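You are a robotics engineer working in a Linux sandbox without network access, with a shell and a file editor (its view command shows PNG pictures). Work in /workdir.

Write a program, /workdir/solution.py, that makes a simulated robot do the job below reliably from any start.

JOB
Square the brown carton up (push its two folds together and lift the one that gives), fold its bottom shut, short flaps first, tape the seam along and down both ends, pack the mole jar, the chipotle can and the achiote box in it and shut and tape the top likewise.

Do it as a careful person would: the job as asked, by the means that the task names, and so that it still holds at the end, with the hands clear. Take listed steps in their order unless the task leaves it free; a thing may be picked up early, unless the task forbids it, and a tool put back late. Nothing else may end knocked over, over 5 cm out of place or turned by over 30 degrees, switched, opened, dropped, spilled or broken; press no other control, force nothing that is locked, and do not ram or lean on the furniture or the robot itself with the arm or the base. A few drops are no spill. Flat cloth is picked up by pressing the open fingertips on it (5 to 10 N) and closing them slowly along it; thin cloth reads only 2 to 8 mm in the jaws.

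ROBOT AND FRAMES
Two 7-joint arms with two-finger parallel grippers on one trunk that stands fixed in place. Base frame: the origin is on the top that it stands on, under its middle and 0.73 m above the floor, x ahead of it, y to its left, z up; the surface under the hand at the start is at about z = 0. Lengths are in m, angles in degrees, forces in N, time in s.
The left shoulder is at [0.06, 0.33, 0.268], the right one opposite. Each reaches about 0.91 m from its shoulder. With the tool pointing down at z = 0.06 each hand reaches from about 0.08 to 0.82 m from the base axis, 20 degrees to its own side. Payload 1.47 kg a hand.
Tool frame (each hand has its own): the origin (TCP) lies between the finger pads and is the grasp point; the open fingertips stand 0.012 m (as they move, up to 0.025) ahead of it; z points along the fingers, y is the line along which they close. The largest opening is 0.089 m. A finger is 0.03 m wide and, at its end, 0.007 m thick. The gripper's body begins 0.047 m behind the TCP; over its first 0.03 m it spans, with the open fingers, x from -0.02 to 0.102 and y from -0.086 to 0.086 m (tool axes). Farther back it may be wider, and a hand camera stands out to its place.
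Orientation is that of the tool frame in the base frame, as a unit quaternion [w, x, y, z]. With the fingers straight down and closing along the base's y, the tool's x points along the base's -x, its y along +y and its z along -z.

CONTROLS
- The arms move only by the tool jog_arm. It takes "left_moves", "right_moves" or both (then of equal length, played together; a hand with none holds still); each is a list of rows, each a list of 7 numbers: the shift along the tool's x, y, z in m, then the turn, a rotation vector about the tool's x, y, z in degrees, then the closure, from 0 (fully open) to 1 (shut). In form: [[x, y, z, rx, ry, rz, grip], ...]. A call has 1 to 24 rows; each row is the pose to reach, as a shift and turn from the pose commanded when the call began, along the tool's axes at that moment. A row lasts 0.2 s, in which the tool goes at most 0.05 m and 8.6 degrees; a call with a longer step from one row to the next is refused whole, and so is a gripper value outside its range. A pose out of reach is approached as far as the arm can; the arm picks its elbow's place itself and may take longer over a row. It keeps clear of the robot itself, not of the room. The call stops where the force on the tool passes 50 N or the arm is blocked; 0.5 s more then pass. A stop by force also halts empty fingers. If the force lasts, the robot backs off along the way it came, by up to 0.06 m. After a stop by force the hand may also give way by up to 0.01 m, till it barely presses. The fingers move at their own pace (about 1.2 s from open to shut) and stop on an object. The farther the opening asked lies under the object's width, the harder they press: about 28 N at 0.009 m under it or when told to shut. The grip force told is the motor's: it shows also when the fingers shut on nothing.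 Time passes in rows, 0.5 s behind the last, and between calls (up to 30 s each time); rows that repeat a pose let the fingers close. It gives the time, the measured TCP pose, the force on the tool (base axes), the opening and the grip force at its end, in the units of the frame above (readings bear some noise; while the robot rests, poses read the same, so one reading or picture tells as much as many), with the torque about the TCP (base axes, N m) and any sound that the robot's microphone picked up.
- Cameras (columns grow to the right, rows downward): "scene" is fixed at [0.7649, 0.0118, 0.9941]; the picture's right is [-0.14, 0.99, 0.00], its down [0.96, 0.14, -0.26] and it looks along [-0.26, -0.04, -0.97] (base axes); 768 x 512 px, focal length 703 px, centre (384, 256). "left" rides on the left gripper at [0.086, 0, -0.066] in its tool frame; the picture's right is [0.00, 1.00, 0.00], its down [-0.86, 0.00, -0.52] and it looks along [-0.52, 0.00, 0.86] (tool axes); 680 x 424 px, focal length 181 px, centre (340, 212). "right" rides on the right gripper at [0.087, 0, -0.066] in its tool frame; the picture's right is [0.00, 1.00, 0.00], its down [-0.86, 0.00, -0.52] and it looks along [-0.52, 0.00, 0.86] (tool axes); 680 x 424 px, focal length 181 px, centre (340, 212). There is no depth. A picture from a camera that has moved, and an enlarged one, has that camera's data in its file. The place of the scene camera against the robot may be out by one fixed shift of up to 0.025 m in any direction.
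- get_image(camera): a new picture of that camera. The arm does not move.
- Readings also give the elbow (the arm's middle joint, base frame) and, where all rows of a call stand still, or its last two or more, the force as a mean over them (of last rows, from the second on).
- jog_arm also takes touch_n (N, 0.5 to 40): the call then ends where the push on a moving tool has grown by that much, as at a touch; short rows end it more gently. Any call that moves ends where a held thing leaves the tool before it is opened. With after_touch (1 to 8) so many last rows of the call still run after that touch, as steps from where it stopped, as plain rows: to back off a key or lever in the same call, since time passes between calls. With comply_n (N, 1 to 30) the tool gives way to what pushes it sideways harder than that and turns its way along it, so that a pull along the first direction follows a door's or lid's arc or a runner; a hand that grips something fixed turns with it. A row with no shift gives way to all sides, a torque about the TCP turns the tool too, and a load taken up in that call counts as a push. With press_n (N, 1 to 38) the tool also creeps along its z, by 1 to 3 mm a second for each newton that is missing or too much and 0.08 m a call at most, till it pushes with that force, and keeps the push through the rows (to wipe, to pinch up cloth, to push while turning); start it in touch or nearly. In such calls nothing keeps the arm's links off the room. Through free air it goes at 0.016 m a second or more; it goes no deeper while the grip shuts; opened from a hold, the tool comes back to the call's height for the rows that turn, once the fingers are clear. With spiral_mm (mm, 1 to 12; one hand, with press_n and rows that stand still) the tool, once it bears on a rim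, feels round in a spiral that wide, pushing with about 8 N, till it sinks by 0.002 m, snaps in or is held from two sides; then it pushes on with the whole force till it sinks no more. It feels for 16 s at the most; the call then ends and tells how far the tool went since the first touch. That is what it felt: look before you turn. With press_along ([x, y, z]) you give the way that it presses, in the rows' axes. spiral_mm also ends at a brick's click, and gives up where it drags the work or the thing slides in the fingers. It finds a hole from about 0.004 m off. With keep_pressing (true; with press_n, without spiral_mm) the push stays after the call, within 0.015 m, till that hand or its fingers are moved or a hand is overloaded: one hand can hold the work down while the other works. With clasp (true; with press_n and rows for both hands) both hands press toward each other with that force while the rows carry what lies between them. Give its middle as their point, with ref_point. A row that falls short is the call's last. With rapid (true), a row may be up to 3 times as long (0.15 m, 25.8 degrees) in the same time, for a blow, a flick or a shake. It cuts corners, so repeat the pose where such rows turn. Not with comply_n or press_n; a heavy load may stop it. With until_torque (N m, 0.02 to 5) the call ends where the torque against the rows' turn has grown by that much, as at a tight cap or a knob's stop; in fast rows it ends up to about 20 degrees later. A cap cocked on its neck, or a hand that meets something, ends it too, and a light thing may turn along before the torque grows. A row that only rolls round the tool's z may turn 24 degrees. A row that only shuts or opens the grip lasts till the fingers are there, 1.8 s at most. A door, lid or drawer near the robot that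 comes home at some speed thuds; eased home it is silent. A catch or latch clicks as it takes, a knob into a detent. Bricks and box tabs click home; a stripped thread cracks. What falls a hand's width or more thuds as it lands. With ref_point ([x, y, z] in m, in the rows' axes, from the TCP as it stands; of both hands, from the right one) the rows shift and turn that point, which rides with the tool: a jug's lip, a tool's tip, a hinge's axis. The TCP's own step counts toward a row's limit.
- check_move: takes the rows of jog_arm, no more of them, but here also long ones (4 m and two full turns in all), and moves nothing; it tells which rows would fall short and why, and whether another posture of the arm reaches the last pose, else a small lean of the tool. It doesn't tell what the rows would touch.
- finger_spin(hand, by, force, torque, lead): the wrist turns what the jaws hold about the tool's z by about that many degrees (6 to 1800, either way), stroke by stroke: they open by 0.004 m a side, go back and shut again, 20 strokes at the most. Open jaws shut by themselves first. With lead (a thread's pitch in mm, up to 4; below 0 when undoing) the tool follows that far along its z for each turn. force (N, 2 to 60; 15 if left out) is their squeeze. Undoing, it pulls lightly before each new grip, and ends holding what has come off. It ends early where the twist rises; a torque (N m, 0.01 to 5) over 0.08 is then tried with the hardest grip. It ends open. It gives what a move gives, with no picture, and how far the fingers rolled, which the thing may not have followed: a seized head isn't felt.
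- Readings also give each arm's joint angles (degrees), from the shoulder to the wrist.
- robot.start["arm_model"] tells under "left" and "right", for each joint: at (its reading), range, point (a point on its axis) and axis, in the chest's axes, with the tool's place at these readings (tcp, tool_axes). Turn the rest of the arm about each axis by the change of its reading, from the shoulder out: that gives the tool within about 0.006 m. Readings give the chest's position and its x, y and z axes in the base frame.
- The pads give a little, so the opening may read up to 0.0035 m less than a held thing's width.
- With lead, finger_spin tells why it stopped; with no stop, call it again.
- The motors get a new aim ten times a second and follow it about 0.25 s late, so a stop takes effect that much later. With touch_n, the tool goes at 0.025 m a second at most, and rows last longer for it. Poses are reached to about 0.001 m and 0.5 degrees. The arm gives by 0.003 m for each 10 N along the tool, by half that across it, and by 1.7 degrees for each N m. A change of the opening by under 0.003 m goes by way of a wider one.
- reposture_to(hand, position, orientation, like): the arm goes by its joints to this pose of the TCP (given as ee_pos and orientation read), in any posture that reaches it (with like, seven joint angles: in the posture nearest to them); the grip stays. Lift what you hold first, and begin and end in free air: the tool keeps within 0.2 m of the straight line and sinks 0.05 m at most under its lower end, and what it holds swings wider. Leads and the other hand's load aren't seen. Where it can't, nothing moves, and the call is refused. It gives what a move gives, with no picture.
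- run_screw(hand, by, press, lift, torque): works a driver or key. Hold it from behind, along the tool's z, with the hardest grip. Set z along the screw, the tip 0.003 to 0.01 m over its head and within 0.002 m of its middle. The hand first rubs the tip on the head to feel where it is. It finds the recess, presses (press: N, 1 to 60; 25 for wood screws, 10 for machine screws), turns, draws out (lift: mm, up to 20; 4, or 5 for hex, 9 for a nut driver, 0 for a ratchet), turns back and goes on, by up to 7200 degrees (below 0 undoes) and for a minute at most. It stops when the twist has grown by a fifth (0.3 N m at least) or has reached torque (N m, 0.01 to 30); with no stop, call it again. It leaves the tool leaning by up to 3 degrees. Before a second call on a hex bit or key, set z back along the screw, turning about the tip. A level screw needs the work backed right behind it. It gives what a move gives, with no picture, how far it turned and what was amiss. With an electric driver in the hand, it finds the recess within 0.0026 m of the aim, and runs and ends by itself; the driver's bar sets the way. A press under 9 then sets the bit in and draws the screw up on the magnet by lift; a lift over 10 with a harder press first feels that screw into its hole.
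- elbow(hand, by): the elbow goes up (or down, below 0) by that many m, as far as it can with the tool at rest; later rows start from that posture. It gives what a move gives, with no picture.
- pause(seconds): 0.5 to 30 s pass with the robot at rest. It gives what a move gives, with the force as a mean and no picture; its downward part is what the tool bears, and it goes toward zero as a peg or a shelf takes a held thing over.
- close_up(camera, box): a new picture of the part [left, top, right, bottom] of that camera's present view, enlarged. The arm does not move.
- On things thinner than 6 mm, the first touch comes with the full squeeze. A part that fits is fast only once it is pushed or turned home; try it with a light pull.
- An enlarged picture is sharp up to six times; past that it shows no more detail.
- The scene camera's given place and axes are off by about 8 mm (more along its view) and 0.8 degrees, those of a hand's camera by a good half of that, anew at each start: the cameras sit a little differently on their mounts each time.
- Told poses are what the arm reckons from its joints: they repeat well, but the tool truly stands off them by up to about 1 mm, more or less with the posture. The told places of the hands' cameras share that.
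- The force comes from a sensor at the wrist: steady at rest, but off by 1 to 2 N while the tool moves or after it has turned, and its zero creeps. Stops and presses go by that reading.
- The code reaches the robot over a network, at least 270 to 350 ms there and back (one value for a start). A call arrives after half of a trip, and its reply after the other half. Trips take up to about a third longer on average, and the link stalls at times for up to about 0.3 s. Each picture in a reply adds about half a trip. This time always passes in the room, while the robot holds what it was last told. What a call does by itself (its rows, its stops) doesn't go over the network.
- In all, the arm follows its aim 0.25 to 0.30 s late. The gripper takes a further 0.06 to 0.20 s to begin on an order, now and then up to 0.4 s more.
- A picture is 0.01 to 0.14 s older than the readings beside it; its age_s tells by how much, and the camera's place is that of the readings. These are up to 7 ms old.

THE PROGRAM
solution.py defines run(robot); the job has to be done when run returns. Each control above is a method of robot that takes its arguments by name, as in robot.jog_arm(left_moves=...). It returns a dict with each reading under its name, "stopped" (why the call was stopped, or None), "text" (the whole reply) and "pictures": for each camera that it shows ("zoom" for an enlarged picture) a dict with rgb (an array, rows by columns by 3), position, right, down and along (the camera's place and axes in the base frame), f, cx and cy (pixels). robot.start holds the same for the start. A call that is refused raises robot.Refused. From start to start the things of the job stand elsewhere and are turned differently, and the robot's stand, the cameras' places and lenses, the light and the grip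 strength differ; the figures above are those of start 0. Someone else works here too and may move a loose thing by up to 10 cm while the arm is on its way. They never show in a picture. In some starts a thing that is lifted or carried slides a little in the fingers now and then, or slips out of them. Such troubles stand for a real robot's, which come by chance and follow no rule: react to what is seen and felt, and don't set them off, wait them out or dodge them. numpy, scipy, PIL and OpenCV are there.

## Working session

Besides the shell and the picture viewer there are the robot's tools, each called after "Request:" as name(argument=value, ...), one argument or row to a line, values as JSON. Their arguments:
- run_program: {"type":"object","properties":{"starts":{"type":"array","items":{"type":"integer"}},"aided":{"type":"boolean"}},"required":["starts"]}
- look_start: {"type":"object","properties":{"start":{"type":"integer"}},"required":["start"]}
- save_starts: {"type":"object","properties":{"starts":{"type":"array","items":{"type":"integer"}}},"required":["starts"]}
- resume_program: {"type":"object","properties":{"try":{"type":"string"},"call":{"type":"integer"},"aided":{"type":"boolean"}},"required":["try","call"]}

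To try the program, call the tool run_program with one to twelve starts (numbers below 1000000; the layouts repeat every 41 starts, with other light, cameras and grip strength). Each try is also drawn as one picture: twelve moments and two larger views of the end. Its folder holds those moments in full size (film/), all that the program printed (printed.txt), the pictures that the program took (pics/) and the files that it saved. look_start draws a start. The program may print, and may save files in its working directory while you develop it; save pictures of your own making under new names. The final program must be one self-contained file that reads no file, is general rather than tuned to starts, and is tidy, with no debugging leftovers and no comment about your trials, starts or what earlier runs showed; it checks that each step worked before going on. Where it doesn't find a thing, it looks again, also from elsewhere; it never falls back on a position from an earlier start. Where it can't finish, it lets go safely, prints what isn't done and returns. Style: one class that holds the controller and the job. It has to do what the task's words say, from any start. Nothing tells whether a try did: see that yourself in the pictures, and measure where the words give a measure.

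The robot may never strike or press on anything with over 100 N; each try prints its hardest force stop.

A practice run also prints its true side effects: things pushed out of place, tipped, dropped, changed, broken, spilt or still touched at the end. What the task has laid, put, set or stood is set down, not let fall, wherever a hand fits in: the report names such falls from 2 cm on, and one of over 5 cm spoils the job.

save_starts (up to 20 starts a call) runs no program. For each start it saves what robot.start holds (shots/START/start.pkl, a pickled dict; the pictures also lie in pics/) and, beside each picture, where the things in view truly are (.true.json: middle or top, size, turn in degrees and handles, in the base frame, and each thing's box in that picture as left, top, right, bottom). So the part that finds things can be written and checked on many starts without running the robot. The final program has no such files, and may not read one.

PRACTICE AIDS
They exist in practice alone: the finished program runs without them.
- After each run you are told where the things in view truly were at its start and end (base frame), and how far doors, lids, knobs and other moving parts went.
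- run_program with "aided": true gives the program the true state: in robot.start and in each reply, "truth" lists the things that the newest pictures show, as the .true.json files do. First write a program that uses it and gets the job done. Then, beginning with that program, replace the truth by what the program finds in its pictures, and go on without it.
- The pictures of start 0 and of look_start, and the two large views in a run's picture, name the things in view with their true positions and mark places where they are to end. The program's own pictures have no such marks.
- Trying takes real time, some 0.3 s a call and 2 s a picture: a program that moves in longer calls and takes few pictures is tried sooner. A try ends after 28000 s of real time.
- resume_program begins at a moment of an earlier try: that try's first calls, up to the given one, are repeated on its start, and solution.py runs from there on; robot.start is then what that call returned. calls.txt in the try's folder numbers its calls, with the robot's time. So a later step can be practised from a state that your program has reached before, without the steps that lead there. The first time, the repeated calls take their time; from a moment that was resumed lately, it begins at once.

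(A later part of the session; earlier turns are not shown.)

View /tmp/m.png

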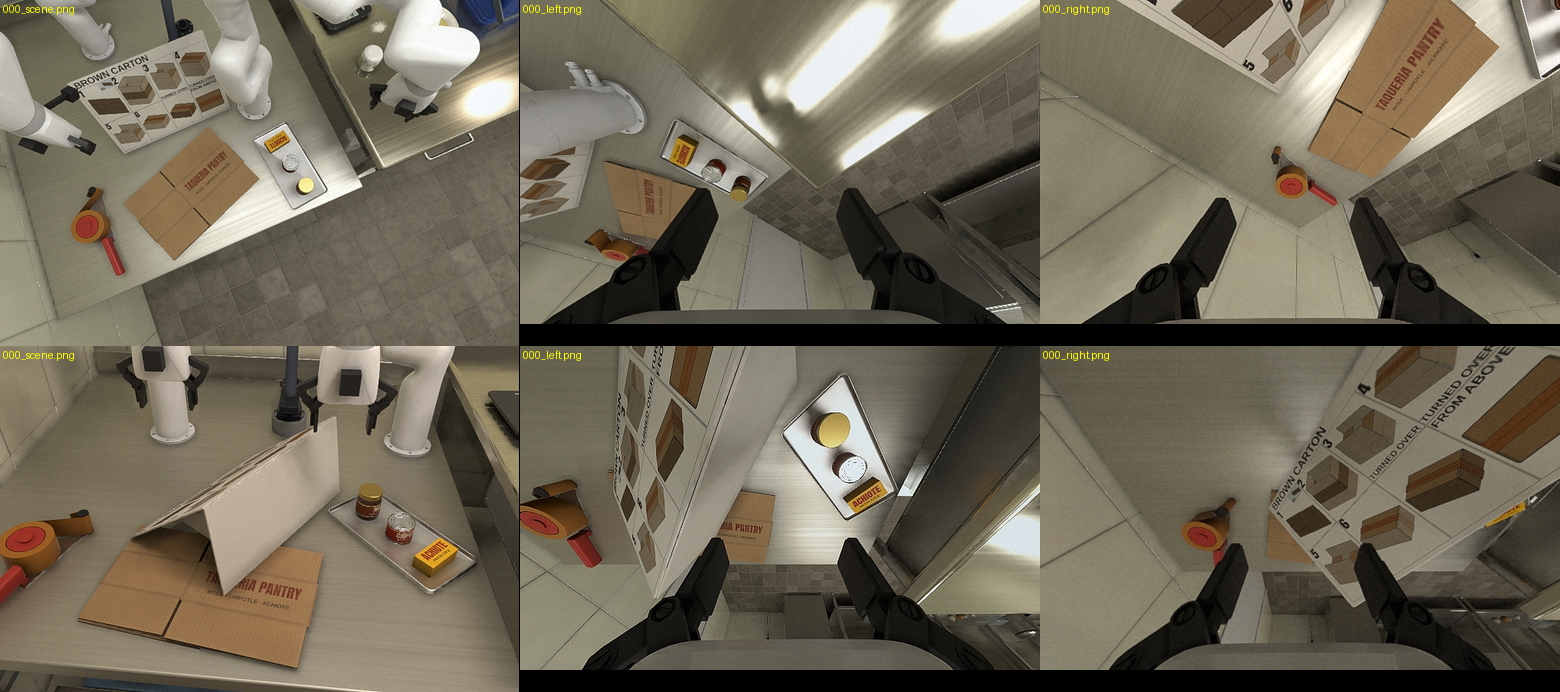

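```bash
cd /workdir && wc -l src/* && cat go.sh build.py
```

```text
  206 src/a_geom.py
  274 src/b_sight.py
  324 src/c_motion.py
  211 src/d_find.py
  527 src/e_job.py
  153 src/f_pack.py
 1695 total
#!/bin/bash
# go.sh first last [run]   -> dev solution playing these steps (from the run's state)
cd /workdir; if [ -z "$3" ]; then S=None; else S="('$3',$1)"; fi
printf "def run(robot):\n    Dev(robot,$S).play($1,$2)\n" > exp.py; python3 build.py exp.py
"""build.py [exp.py]: dev solution = src/*.py + dev harness + experiment; 'final' strips DEV lines."""
import glob,sys,re
src=''.join(open(f).read() for f in sorted(glob.glob('/workdir/src/*.py')))
if sys.argv[1]=='final':
    src=''.join(l for l in src.splitlines(True) if '# DEV' not in l)
else:
    src+=open('/workdir/dev/harness.py').read()+open(sys.argv[1]).read()
open('/workdir/solution.py','w').write(src)
compile(src,'solution.py','exec')
```

```bash
cd /workdir && cat src/a_geom.py src/b_sight.py
```

```text
import re
from functools import partial
from itertools import product
from types import SimpleNamespace

import cv2
import numpy as np
from scipy import ndimage, optimize
from scipy.spatial.transform import Rotation

HANDS = ("left", "right")
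OTHER = {"left": "right", "right": "left"}
SIDE = {"left": 1, "right": -1}
X, Y, UP = np.eye(3)


class Trouble(Exception):
    """A step has not worked."""


# ---------------------------------------------------------------- geometry

def vec(*values):
    return np.array(values, float)


def norm(v):
    return np.linalg.norm(v, axis=-1)


def unit(v):
    v = np.asarray(v, float)
    return v / norm(v)[..., None]


def sin(degrees):
    return np.sin(np.radians(degrees))


def cos(degrees):
    return np.cos(np.radians(degrees))


def wrap(degrees, period=360):
    return (degrees + period / 2) % period - period / 2


def heading(v):
    return np.degrees(np.arctan2(v[1], v[0]))


def rot(axis, degrees):
    return Rotation.from_rotvec(unit(axis) * degrees, degrees=True).as_matrix()


def rotvec(R):
    return Rotation.from_matrix(R).as_rotvec(degrees=True)


def frame(z, x):
    """Axes with this z and with x as near to the given one as can be."""
    z, x = unit(z), np.asarray(x, float)
    x = unit(x - z * (x @ z))
    return np.column_stack([x, np.cross(z, x), z])


def steps_between(a, b, step, turn):
    return max(1, int(np.ceil(max(norm(b[0] - a[0]) / step, norm(rotvec(a[1].T @ b[1])) / turn) - 1e-6)))


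def between(a, b, n):
    """n poses (place, axes, grip) that lead evenly from a to b."""
    turn = rotvec(a[1].T @ b[1])
    return [(a[0] + (b[0] - a[0]) * i / n,
             a[1] @ Rotation.from_rotvec(turn * i / n, degrees=True).as_matrix(), b[2]) for i in range(1, n + 1)]


def densify(path, step=0.04, turn=12):
    return [path[0]] + [w for a, b in zip(path, path[1:]) for w in between(a, b, steps_between(a, b, step, turn))]


def block(centre, R, size):
    """An obstacle: a box with these axes."""
    return np.asarray(centre, float), R, np.asarray(size, float) / 2


def gap_to_blocks(centres, radii, blocks):
    """Least distance between balls (..., n, 3) and boxes."""
    gap = np.full(centres.shape[:-2], 1.0)
    for middle, R, half in blocks:
        d = np.abs((centres - middle) @ R) - half
        gap = np.minimum(gap, (norm(np.maximum(d, 0)) + np.minimum(d.max(-1), 0) - radii).min(-1))
    return gap


def gap_to_balls(centres, radii, others, other_radii):
    square = ((centres ** 2).sum(-1)[..., :, None] + (others ** 2).sum(-1)[..., None, :]
              - 2 * centres @ np.swapaxes(others, -1, -2))
    return (np.sqrt(np.maximum(square, 0)) - radii[:, None] - other_radii).min((-1, -2))


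# -------------------------------------------------------------- kinematics

OPENING = 0.0888
TIP = 0.025  # the shut fingertips stand this far ahead of the TCP
AWKWARD = vec(5, 0, 8, 0, 3, 0, 1) * 1e-4  # what each degree of a joint takes off a posture's mark

# Balls that cover the left arm: link, place from the shoulder with all joints at zero, radius.
# The right arm is its mirror image.
ARM_BALLS = np.array([
    (0, 0, 0, 0, .055), (1, 0, -.088, 0, .058), (1, 0, -.085, .07, .05), (1, 0, -.06, .13, .05),
    (1, 0, 0, .17, .05), (2, .02, 0, .24, .05), (2, .0525, 0, .293, .048), (3, .0525, .075, .293, .048),
    (3, .015, .07, .34, .045), (3, -.025, .045, .39, .045), (3, -.025, 0, .43, .043), (4, -.025, 0, .5, .043),
    (4, -.025, .06, .555, .036), (4, -.025, .06, .635, .042), (5, -.025, 0, .635, .043),
    (5, -.065, 0, .635, .043), (5, -.105, 0, .63, .048), (5, -.101, 0, .69, .044)])


def fingertip(grip):
    """How far a pad stands beside the TCP, and its tip ahead of it."""
    return OPENING / 2 * (1 - grip), TIP - 0.013 * (1 - grip) ** 2.4


def hand_balls(grip):
    """Balls (x, y, z, radius in the tool frame) that cover a gripper and its camera."""
    half, tip = fingertip(grip)
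    balls = [(0, 0, -.155, .044), (-.044, 0, -.088, .019), (-.044, 0, -.11, .019),
             (.092, 0, -.076, .024), (.06, 0, -.105, .012)]
    for s in (-1, 1):
        balls += [(0, s * .028, -.068, .026), (0, s * .024, -.095, .03), (0, s * .014, -.125, .037),
                  (0, s * (half + .004), tip - .032, .015), (0, s * (half + .008), tip - .052, .015),
                  (0, s * (.036 + .77 * half), -.052 - .3 * half, .017)]
        balls += [(x, s * (half + .003), tip - .007, .007) for x in (-.008, .008)]
    return np.array(balls)


def poke(point, out, lean, grip=1.0, turn=np.eye(3), edge=0.0):
    """The tool pose with the fingertips at a point, leaning out to the side that its camera is on.

    With edge, the point lies that far from the middle of the tips toward the camera."""
    R = turn @ frame(-UP * cos(lean) - out * sin(lean), out)
    return point - R @ vec(edge, 0, fingertip(grip)[1]), R, grip


def moved(pose, by, grip=None):
    return pose[0] + by, pose[1], pose[2] if grip is None else grip


class Arm:
    """Kinematics of one arm, for many postures (n, 7) at once."""

    def __init__(self, model, chest):
        self.at, self.range = np.array(model["at"]), np.array(model["range"]).T
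        self.points, self.axes = np.array(model["point"]) + chest, unit(model["axis"])
        self.tcp = np.array(model["tcp"]) + chest
        self.tool = Rotation.from_matrix(np.array(model["tool_axes"]).T).as_matrix()
        self.skew = np.cross(np.eye(3)[None], self.axes[:, None])
        self.link, self.radii = ARM_BALLS[:, 0].astype(int), ARM_BALLS[:, 4]
        R, t = self.links(np.zeros((1, 7)))
        places = self.points[0] + ARM_BALLS[:, 1:4] * (1, np.sign(self.points[0, 1]), 1)
        self.local = np.einsum("sji,sj->si", R[0, self.link], places - t[0, self.link])

    def links(self, q):
        angle = (q - self.at)[..., None, None]
        R = np.eye(3) + sin(angle) * self.skew + (1 - cos(angle)) * (self.skew @ self.skew)
        t = self.points - np.einsum("nkij,kj->nki", R, self.points)
        for k in range(1, 7):
            t[:, k] = t[:, k - 1] + np.einsum("nij,nj->ni", R[:, k - 1], t[:, k])
            R[:, k] = R[:, k - 1] @ R[:, k]
        return R, t

    def pose(self, q):
        R, t = self.links(q)
        return R[:, 6] @ self.tcp + t[:, 6], R[:, 6] @ self.tool

    def balls(self, q):
        R, t = self.links(q)
        return np.einsum("nsij,sj->nsi", R[:, self.link], self.local) + t[:, self.link]

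    def solve(self, q, place, axes, rounds):
        """Moves the postures to a tool pose by the least joint motion; also gives what is left of the error."""
        for k in range(rounds + 1):
            R, t = self.links(q)
            tcp = R[:, 6] @ self.tcp + t[:, 6]
            twist = Rotation.from_matrix(axes @ np.swapaxes(R[:, 6] @ self.tool, 1, 2)).as_rotvec()
            error = np.hstack([place - tcp, twist])
            if k == rounds or np.abs(error).max() < 3e-4:
                break
            spin = np.einsum("nkij,kj->nki", R, self.axes)
            lever = tcp[:, None] - np.einsum("nkij,kj->nki", R, self.points) - t
            Jt = np.concatenate([np.cross(spin, lever), spin], 2)
            dq = np.degrees(Jt @ np.linalg.solve(np.swapaxes(Jt, 1, 2) @ Jt + 2e-5 * np.eye(6), error[..., None]))[..., 0]
            dq *= np.minimum(1, 25 / (np.abs(dq).max(1, keepdims=True) + 1e-9))
            q = np.clip(q + dq, *self.range)
        return q, np.abs(error).max(1)

    def postures(self, place, axes, near, rng, tries=120):
        """Distinct postures that reach a tool pose."""
        seeds = rng.uniform([-100, -60, -110, 40, -170, -70, -170], [100, 70, 110, 150, 170, 130, 170], (tries, 7))
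        q, error = self.solve(np.vstack([near, near + rng.normal(0, 20, (15, 7)), seeds]), place, axes, 22)
        q = q[(error < 1e-3) & (np.abs(q[:, 0]) < 115) & (np.abs(q[:, 2]) < 115)]
        return q[np.sort(np.unique(np.round(q / 14), axis=0, return_index=True)[1])]

    def slack(self, q):
        """Degrees left to the nearest joint limit, to a stretched elbow or to a locked shoulder."""
        return np.minimum.reduce([np.minimum(q - self.range[0], self.range[1] - q).min(-1), q[..., 3] - 30,
                                  np.hypot(q[..., 1], np.abs(q[..., 2]) - 90) - 5])


# ------------------------------------------------------------------ sight

LONG, SHORT, WALL, FLAP, CARD = 0.24, 0.17, 0.101, 0.086, 0.004  # the carton's panels
END, FLANK = LONG / 2 + CARD, SHORT / 2 + CARD  # from its middle to the outer faces of its walls
TUBE = WALL / 2 + FLAP  # from its middle to the rim of its open flaps
TALL, LOW = WALL + FLAP + CARD / 2, WALL + CARD  # its height with one side open and with both shut
HUB = vec(0.129, 0.026, 0)  # middle of the tape roll, from the middle of the gun's handle
GOODS = {"mole jar": (0.054, 0.054, 0.068), "chipotle can": (0.056, 0.056, 0.046), "achiote box": (0.085, 0.045, 0.03)}


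def slab(length, width, low, high, at=(0, 0, 0)):
    """A prism: its lower and its upper corners."""
    ring = [(x * length / 2, y * width / 2) for x, y in ((1, 1), (-1, 1), (-1, -1), (1, -1))]
    return np.array([[(x, y, z) for x, y in ring] for z in (low, high)]) + at


def drum(radius, low, high, at=(0, 0, 0)):
    return np.array([[(1.02 * radius * cos(a), 1.02 * radius * sin(a), z) for a in range(0, 360, 30)] for z in (low, high)]) + at


def sides(height):
    """The two long walls of a standing carton, with their flaps up to this height."""
    return [slab(2 * END - CARD, CARD, 0, height, s * (FLANK - CARD / 2) * Y) for s in (-1, 1)]


def as_it_lies(prism, lie):
    """A part of the tape gun when the gun lies in one of the ways that it may have fallen."""
    roll, pitch, height = LIES[lie]
    return (prism - 0.029 * UP) @ (rot(Y, -pitch) @ rot(X, roll)).T + height * UP


# The gun's roll and pitch, and the height of its handle.
LIES = {"tape gun": (0, 0, 0.029), "upside down": (180, 4.5, 0.02), "on edge": (-90, 20.6, 0.032)}
HANDLE = slab(0.128, 0.022, 0.013, 0.045, (0.002, 0, 0))
REELS = drum(0.053, 0.005, 0.053, HUB), drum(0.013, 0.005, 0.053, (0.233, -0.034, 0))  # the tape roll and the roller
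SLEEVE = np.array(sides(2 * TUBE) + [slab(CARD, 2 * FLANK - CARD, CARD, 2 * TUBE - CARD, s * (END - CARD / 2) * X) for s in (-1, 1)])
LEAFLET_LEAN = rot(Y, -25.4)
# What things look like: prisms, each with the colour that fills it and a weight. A carton's x runs along its seam.
SHAPES = {
    "flat": [(slab(LONG + SHORT - 0.005, 2 * TUBE, 0.003, 0.011), "brown", 1)],
    "lying tube": [(SLEEVE[..., [0, 2, 1]] + (0, -TUBE, FLANK), "brown", 1)],
    "lying": [(slab(2 * END, TALL, 0, 2 * FLANK), "brown", 1)],
    "tube": [(SLEEVE, "brown", 1)],
    "tall trough": [(np.array(sides(2 * TUBE) + [slab(2 * END, 2 * FLANK, 0, TALL - CARD)]), "brown", 1)],
    "low trough": [(np.array(sides(TALL) + [slab(2 * END, 2 * FLANK, 0, LOW - CARD)]), "brown", 1)],
    "tall": [(slab(2 * END, 2 * FLANK, 0, TALL), "brown", 1)],
    "open": [(np.array([*(SLEEVE - (2 * TUBE - TALL) * UP).clip((-1, -1, 0)), slab(LONG, SHORT, 0, 0.072)]), "brown", 1)],
    "low": [(slab(2 * END, 2 * FLANK, 0, LOW), "brown", 1)],
    "tape gun": [(drum(0.037, 0.053, 0.055, HUB), "red", 1), (HANDLE, "red", 1)],
    **{lie: [(as_it_lies(HANDLE, lie), "some red", 1), *((as_it_lies(part, lie), "tape", 0.6) for part in parts)]
       for lie, parts in (("upside down", [REELS[0][:, 1:6] - 0.01 * Y]), ("on edge", REELS))},
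    "mole jar": [(drum(0.027, 0.013, 0.072), "dark", 1), (drum(0.027, 0.06, 0.072), "dark", -1),
                 (drum(0.026, 0.071, 0.072), "gold", 1.5)],
    "chipotle can": [(drum(0.028, 0.009, 0.05), "dark", 1), (drum(0.028, 0.044, 0.05), "dark", -1),
                     (drum(0.028, 0.048, 0.05), "grey", 0.3)],
    "achiote box": [(slab(0.085, 0.045, 0.004, 0.034), "grey", -0.5), (slab(0.085, 0.045, 0.004, 0.034), "yellow", 0.5)],
    "tray": [(slab(0.299, 0.149, 0.011, 0.012), "line", 1), (slab(0.284, 0.134, 0.011, 0.012), "line", -1)],
    "leaflet": [(slab(0.001, width, z - half, z + half, (0, y, 0)) @ LEAFLET_LEAN.T, "tinted", weight)
                for z in (0.075, 0.218) for y in (0.05, -0.05, 0.15, -0.15)
                for width, half, weight in ((0.086, 0.036, 2), (0.104, 0.065, -1))]}
# How each colour is told from redness, yellowness and lightness, all against the carton's brown: 1 is sure, -1 is not.
COLOURS = {
    "brown": lambda r, y, l: np.minimum((r + 0.5 * y + 0.16) / 0.1, (r + 0.14) / 0.06).clip(-1, 1) * (r < 0.62) * (y < 0.45),
    "red": lambda r, y, l: (r - 0.5 * y - 0.42) / 0.25,
    "some red": lambda r, y, l: COLOURS["red"](r, y, l).clip(-0.15),
    "tape": lambda r, y, l: np.minimum((r + y - 0.25) / 0.15, (r - 0.02) / 0.06).clip(-0.3),
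    "dark": lambda r, y, l: np.minimum.reduce([(r + 0.05) / 0.1, (0.4 - y) / 0.15, (-0.35 - l) / 0.3]),
    "gold": lambda r, y, l: np.minimum.reduce([(y - r - 0.06) / 0.07, (0.12 - r) / 0.07, (0.5 - y) / 0.12]),
    "yellow": lambda r, y, l: np.maximum((r + y - 0.15) / 0.25, np.minimum(  # in glare it is only light, and not grey
        (r + y + 0.4) / 0.12, (l - np.minimum(cv2.blur(l, (91, 91)) + 0.1, 0.25)) / 0.12)).clip(-0.5, 1) * (l > -1),
    "tinted": lambda r, y, l: ((r + 0.15) / 0.08).clip(0, 1) * (r < 0.3) * (y < 0.3),
    "grey": lambda r, y, l: (-0.24 - 0.3 * (l - 0.1).clip(0, 0.6) - r - y) / 0.12,
    "line": lambda r, y, l: (cv2.morphologyEx(l, cv2.MORPH_BLACKHAT, np.ones((9, 9))) - 0.06) / 0.25 * (r < -0.1)}
LEAST_QUALITY = {"carton": 0.55, "tape gun": 0.3, "leaflet": 0.08, "tray": 0.06}


def axes_of(pose, left=False):
    """A thing's middle on the table and its axes along and across; with left, along points to the robot's left."""
    along = rot(UP, 90 + wrap(pose[2] - 90, 180) if left else pose[2]) @ X
    return vec(pose[0], pose[1], 0), along, np.cross(along, UP)


def placed(points, pose):
    """Points of a thing in the base frame, for poses (x, y, heading, and perhaps the slant of its upright edges)."""
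    x, y, turn, *slant = np.asarray(pose).T[(...,) + (None,) * (points.ndim - 1)]
    along = points[..., 0] + (points[..., 2] - FLANK) * sin(slant[0]) if slant else points[..., 0]
    return np.stack(np.broadcast_arrays(x + along * cos(turn) - points[..., 1] * sin(turn),
                                        y + along * sin(turn) + points[..., 1] * cos(turn),
                                        points[..., 2] * (cos(slant[0]) if slant else 1)), -1)


def new_camera(trust):
    """What is known of a camera: how it sits on its mount and how it shows the carton's brown."""
    return SimpleNamespace(trust=trust, error=np.zeros(6), brown=vec(0.23, 0.38, 4.77))


class View:
    """One picture, less the parts that the robot hides."""

    def __init__(self, picture, camera, centres, radii):
        self.camera, self.trust, self.place = camera, camera.trust, np.array(picture["position"])
        self.axes = np.column_stack([picture[k] for k in ("right", "down", "along")])
        self.focus, self.middle = picture["f"], vec(picture["cx"], picture["cy"]) - 0.5
        r, g, b = np.moveaxis(np.log(cv2.GaussianBlur(np.float32(picture["rgb"]), (0, 0), 0.8) + 4), 2, 0)
        self.tones, self.sums = np.stack([r - g, g - b, g]), {}
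        v, u = np.mgrid[1.5:g.shape[0]:4, 1.5:g.shape[1]:4]
        rays = unit(np.stack([u - self.middle[0], v - self.middle[1], 0 * u + self.focus], -1))
        centres = (centres - self.place) @ self.axes - camera.error[:3]
        far = norm(centres) > radii + 0.02
        hidden = (rays @ centres[far].T > np.sqrt(norm(centres[far]) ** 2 - radii[far] ** 2)).any(-1)
        self.seen = np.float32((cv2.resize(np.uint8(hidden), g.shape[::-1]) == 0) & (r > np.log(20)))

    def project(self, points, error=None):
        """Pixels and depths."""
        error = self.camera.error if error is None else error
        d = ((points - self.place) @ self.axes - error[:3]) @ (np.eye(3) + np.cross(np.eye(3), error[3:]))
        depth = np.maximum(d[..., 2], 0.02)
        return self.middle + self.focus * d[..., :2] / depth[..., None], depth

    def hide(self, points):
        pixels = self.project(points.reshape(-1, 3))[0].clip(-9000, 9000)
        cv2.fillConvexPoly(self.seen, cv2.convexHull(np.int32(pixels)), 0)
        self.sums = {}

    def colour(self, name):
        tones = self.tones - np.float32(self.camera.brown)[:, None, None]
        return self.seen * (1 if name == "seen" else COLOURS[name](*tones).clip(-1, 1))

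    def read(self, image, pixels):
        return ndimage.map_coordinates(image, [pixels[..., 1], pixels[..., 0]], order=1)

    def sample(self, points):
        """The tones at points, against the carton's brown; nan where they are not seen."""
        pixels = self.project(points)[0]
        tones = np.stack([self.read(t, pixels) for t in self.tones], -1) - self.camera.brown
        return np.where(self.read(self.seen, pixels)[..., None] > 0.9, tones, np.nan)

    def cover(self, prisms, name, rough, small):
        """Sums a colour over the outline of each prism or group of prisms (n, ..., 2, corners, 3), in square metres."""
        rows, key = 8 if rough else 32, (name, rough, *self.camera.brown)
        if key not in self.sums:
            image = self.colour(name).clip(-0.15 if rough and name not in ("brown", "grey") else -1, 1)
            self.sums[key] = np.pad(image, ((1, 1), (1, 0))).cumsum(1)
        n = len(prisms)
        low, high = np.moveaxis(np.float32(self.project(prisms.reshape(n, -1, *prisms.shape[-3:]))[0]), 2, 0)
        a = np.concatenate([low, high, low], 2)[..., None, :]
        b = np.concatenate([np.roll(low, 1, 2), np.roll(high, 1, 2), high], 2)[..., None, :]
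        top, bottom = (f(a[..., 1], (1, 2)).clip(0, len(self.seen)) for f in (np.min, np.max))
        v = (top + (bottom - top) * np.float32((np.arange(rows) + 0.5) / rows))[:, None]
        t = (v[:, None] - a[..., 1]) / (b[..., 1] - a[..., 1] + 1e-6)
        u, cut = a[..., 0] + t * (b[..., 0] - a[..., 0]), (t >= 0) & (t <= 1)
        left = np.where(cut, u, 1e4).min(2)
        right, left = np.sort(np.maximum(np.where(cut, u, -1e4).max(2), left), 1), np.sort(left, 1)
        left[:, 1:] = np.maximum(left[:, 1:], right[:, :-1])
        sums = ndimage.map_coordinates(self.sums[key], [[v + 1 + 0 * left] * 2, [left + 0.5, right + 0.5]], order=1, mode="nearest")
        middle = prisms.reshape(n, -1, 3)[:n if rough else 1].mean(1) - self.place
        scale = np.maximum(middle @ self.axes[:, 2], 0) ** 3 / norm(middle) / self.focus ** 2 if small else 1.5e-6
        return (sums[1] - sums[0]).sum(1).mean(1) * (bottom - top)[:, 0] * scale


def likeness(views, shape, poses, rough=False):
    small = np.ptp(shape[0][0][..., 0]) < 0.2
    return sum(view.trust * weight * view.cover(placed(prism, poses), colour, rough, small)
               for view in views for prism, colour, weight in shape)


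def fit(views, shape, guess, spread):
    """The pose near a guess in which a shape suits the views best, and its score."""
    rng, mean, cov = np.random.default_rng(0), np.array(guess, float), np.diag(np.square(spread))
    for _ in range(11):
        poses = np.vstack([mean, rng.multivariate_normal(mean, cov, 30 * len(mean))])
        best = poses[np.argsort(-likeness(views, shape, poses))[:4 * len(mean)]]
        cov = 0.2 * cov + 0.8 * (best - mean).T @ (best - mean) / len(best)
        mean = best.mean(0)
    return mean, likeness(views, shape, mean[None])[0]


def search(views, shape, xs, ys, turns, *more):
    """The best pose over ranges (from, to, step)."""
    ranges = (xs, ys, turns, *more)
    poses = np.stack(np.meshgrid(*(np.arange(*r) for r in ranges)), -1).reshape(-1, len(ranges))
    scores = np.concatenate([likeness(views, shape, part, True) for part in np.array_split(poses, len(poses) // 2000 + 1)])
    step, found = vec(*(r[2] for r in ranges)), []
    for _ in range(4):
        guess = poses[scores.argmax()]
        found.append(fit(views, shape, guess, 0.7 * step))
        scores[(np.abs(poses - guess) < 1.5 * step).all(1)] = -1
        if scores.max() < 0.4 * found[0][1]:
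            break
    return max(found, key=lambda f: f[1])[0]


def quality(views, shape, pose):
    """How well the seen parts of a shape are filled with its colours: 1 at best, 0 if too little of it is seen."""
    points = placed(shape[0][0], pose).reshape(-1, 3)
    if sum(np.isfinite(view.sample((points[:, None] + points) / 2)).mean() for view in views) < 0.6:
        return 0.0
    seen = [(prism, "seen", abs(weight) if colour == "grey" else weight)
            for prism, colour, weight in shape if colour != "tinted" or weight > 0]
    return likeness(views, shape, pose[None])[0] / (likeness(views, seen, pose[None])[0] + 1e-9)


def around(pose, reach, step, turn=0, turn_step=10):
    """Search ranges about a pose."""
    return [(middle - half, middle + half + 1e-6, by)
            for middle, half, by in zip(pose, (reach, reach, turn), (step, step, turn_step))]


def mesh(xs, ys, z):
    return np.stack(np.meshgrid(np.arange(*xs), np.arange(*ys), [z]), -1).reshape(-1, 3)


def calibrate(views, pose):
    """Finds the flat carton's pose and the cameras' errors together, from its edges in all the views."""
    half, marks = (LONG + SHORT) / 2, []
    edges = [(vec(0, s * TUBE, 0), s * Y, X * np.linspace(-0.01, 0.19, 12)[:, None], 0.004, 0.014) for s in (-1, 1)]
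    for s, low, high in ((-1, 0, 0.008), (1, 0.006, 0.014)):
        edges += [(vec(s * (half - 0.003), side * 0.093, 0), s * X, Y * np.linspace(-0.03, 0.03, 5)[:, None], low, high)
                  for side in (-1, 1)]
    for view in views:
        rough, brown = fit([view], SHAPES["flat"], pose, (0.015, 0.015, 2))[0], view.colour("brown")
        for middle, out, along, low, high in edges:
            for spot in middle + along:
                line = view.project(placed(spot + (low + high) / 2 * UP + out * np.linspace(-0.016, 0.016, 65)[:, None], rough))[0]
                values = view.read(brown, line)
                if view.read(view.seen, line).min() > 0.9 and values[:8].mean() > 0.8 and values[-8:].mean() < -0.7:
                    inside = ((values - values[-8:].mean()) / (1 - values[-8:].mean())).sum() - 0.5
                    pixel = [np.interp(inside, np.arange(65), line[:, k]) for k in (0, 1)]
                    ends = [[spot + z * UP + 0.01 * k * np.cross(UP, out) for k in (-1, 1)] for z in (low, high)]
                    marks.append((view, pixel, ends))
    cameras = list({id(v.camera): v.camera for v in views}.values())
    groups = [(v, [c is v.camera for c in cameras].index(True), *(np.array([m[k] for m in marks if m[0] is v]) for k in (1, 2)))
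              for v in views]
    doubt = np.array([[0.003] * 3 + [0.005] * 3 if c.trust == 1 else [0.015] * 3 + [0.01] * 3 for c in cameras])

    def misfit(x):
        errors, out = x[3:].reshape(-1, 6) * doubt, [x[3:] / 2] * 4
        for view, k, pixels, ends in groups:
            if len(pixels):
                ends = view.project(placed(ends, pose + x[:3] * (0.01, 0.01, 1)), errors[k])[0]
                way, off = unit(ends[:, :, 1] - ends[:, :, 0]), pixels[:, None] - ends[:, :, 0]
                out.append((way[..., 0] * off[..., 1] - way[..., 1] * off[..., 0]).min(1) / 1.2)
        return np.concatenate(out)

    result = optimize.least_squares(misfit, np.zeros(3 + doubt.size), loss="soft_l1")
    if len(marks) > 40 and np.percentile(np.abs(result.fun[-len(marks):]), 90) < 2:
        for camera, error in zip(cameras, result.x[3:].reshape(-1, 6) * doubt):
            camera.error = error
        return pose + result.x[:3] * (0.01, 0.01, 1)
    return pose


# ---------------------------------------------------------------- the job

PARTED = "held thing"  # a stop with these words also comes when fingers that pressed on something come off it
GUN_GRIP = 0.045  # the fingers take the handle this far from its middle, toward the roll
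GUN_TILTS = (0, -6, -12)  # how the gun may sit in the fingers, best first: with a tilt the hand reaches farther
ROLLER, ROLLER_RADIUS = vec(-0.191, -0.033, 0.008), 0.012  # in the frame of the tool that holds the gun
TRIES = 5  # at each step
# Headings of the carton's seam that suit each piece of work, best first.
TIPPING, TAPING, PACKING = (95, 105, 85, 115, 75), (115, 106, 123, 97), (105, 95, 115, 85, 125, 75)
ROOMY = 0.6  # a mark at which a way is good enough
ROLLS = (10, 0, 20, -10, 32, -22, 45, -35)  # how far a hand may lean toward the robot, best first
STYLES = [(roll, lean) for lean in (0, 20) for roll in ROLLS]  # likewise for a clasp, with more lean to the side
# How the goods are gripped: the TCP's height, its place from their middle toward the camera, and the tool's lean.
GRASPS = {"mole jar": (0.052, 0.006, 17), "chipotle can": (0.048, 0.006, 17), "achiote box": (0.034, 0.002, 8)}
WIDTHS = {"tape gun": 0.022, **{name: size[1] for name, size in GOODS.items()}}
# Balls round each thing, in the frame of the tool that holds it.
LOADS = {"tape gun": [(-.188, -.034, .008, .03), (-.084, .026, .008, .058), (-.14, -.025, .008, .03),
                      (.1, 0, .008, .02), (.06, 0, .008, .02), (-.04, 0, .008, .03)],
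         "mole jar": [(0, 0, .015, .042)], "chipotle can": [(0, 0, .022, .036)],
         "achiote box": [(-.02, 0, .013, .028), (.02, 0, .013, .028)]}
```

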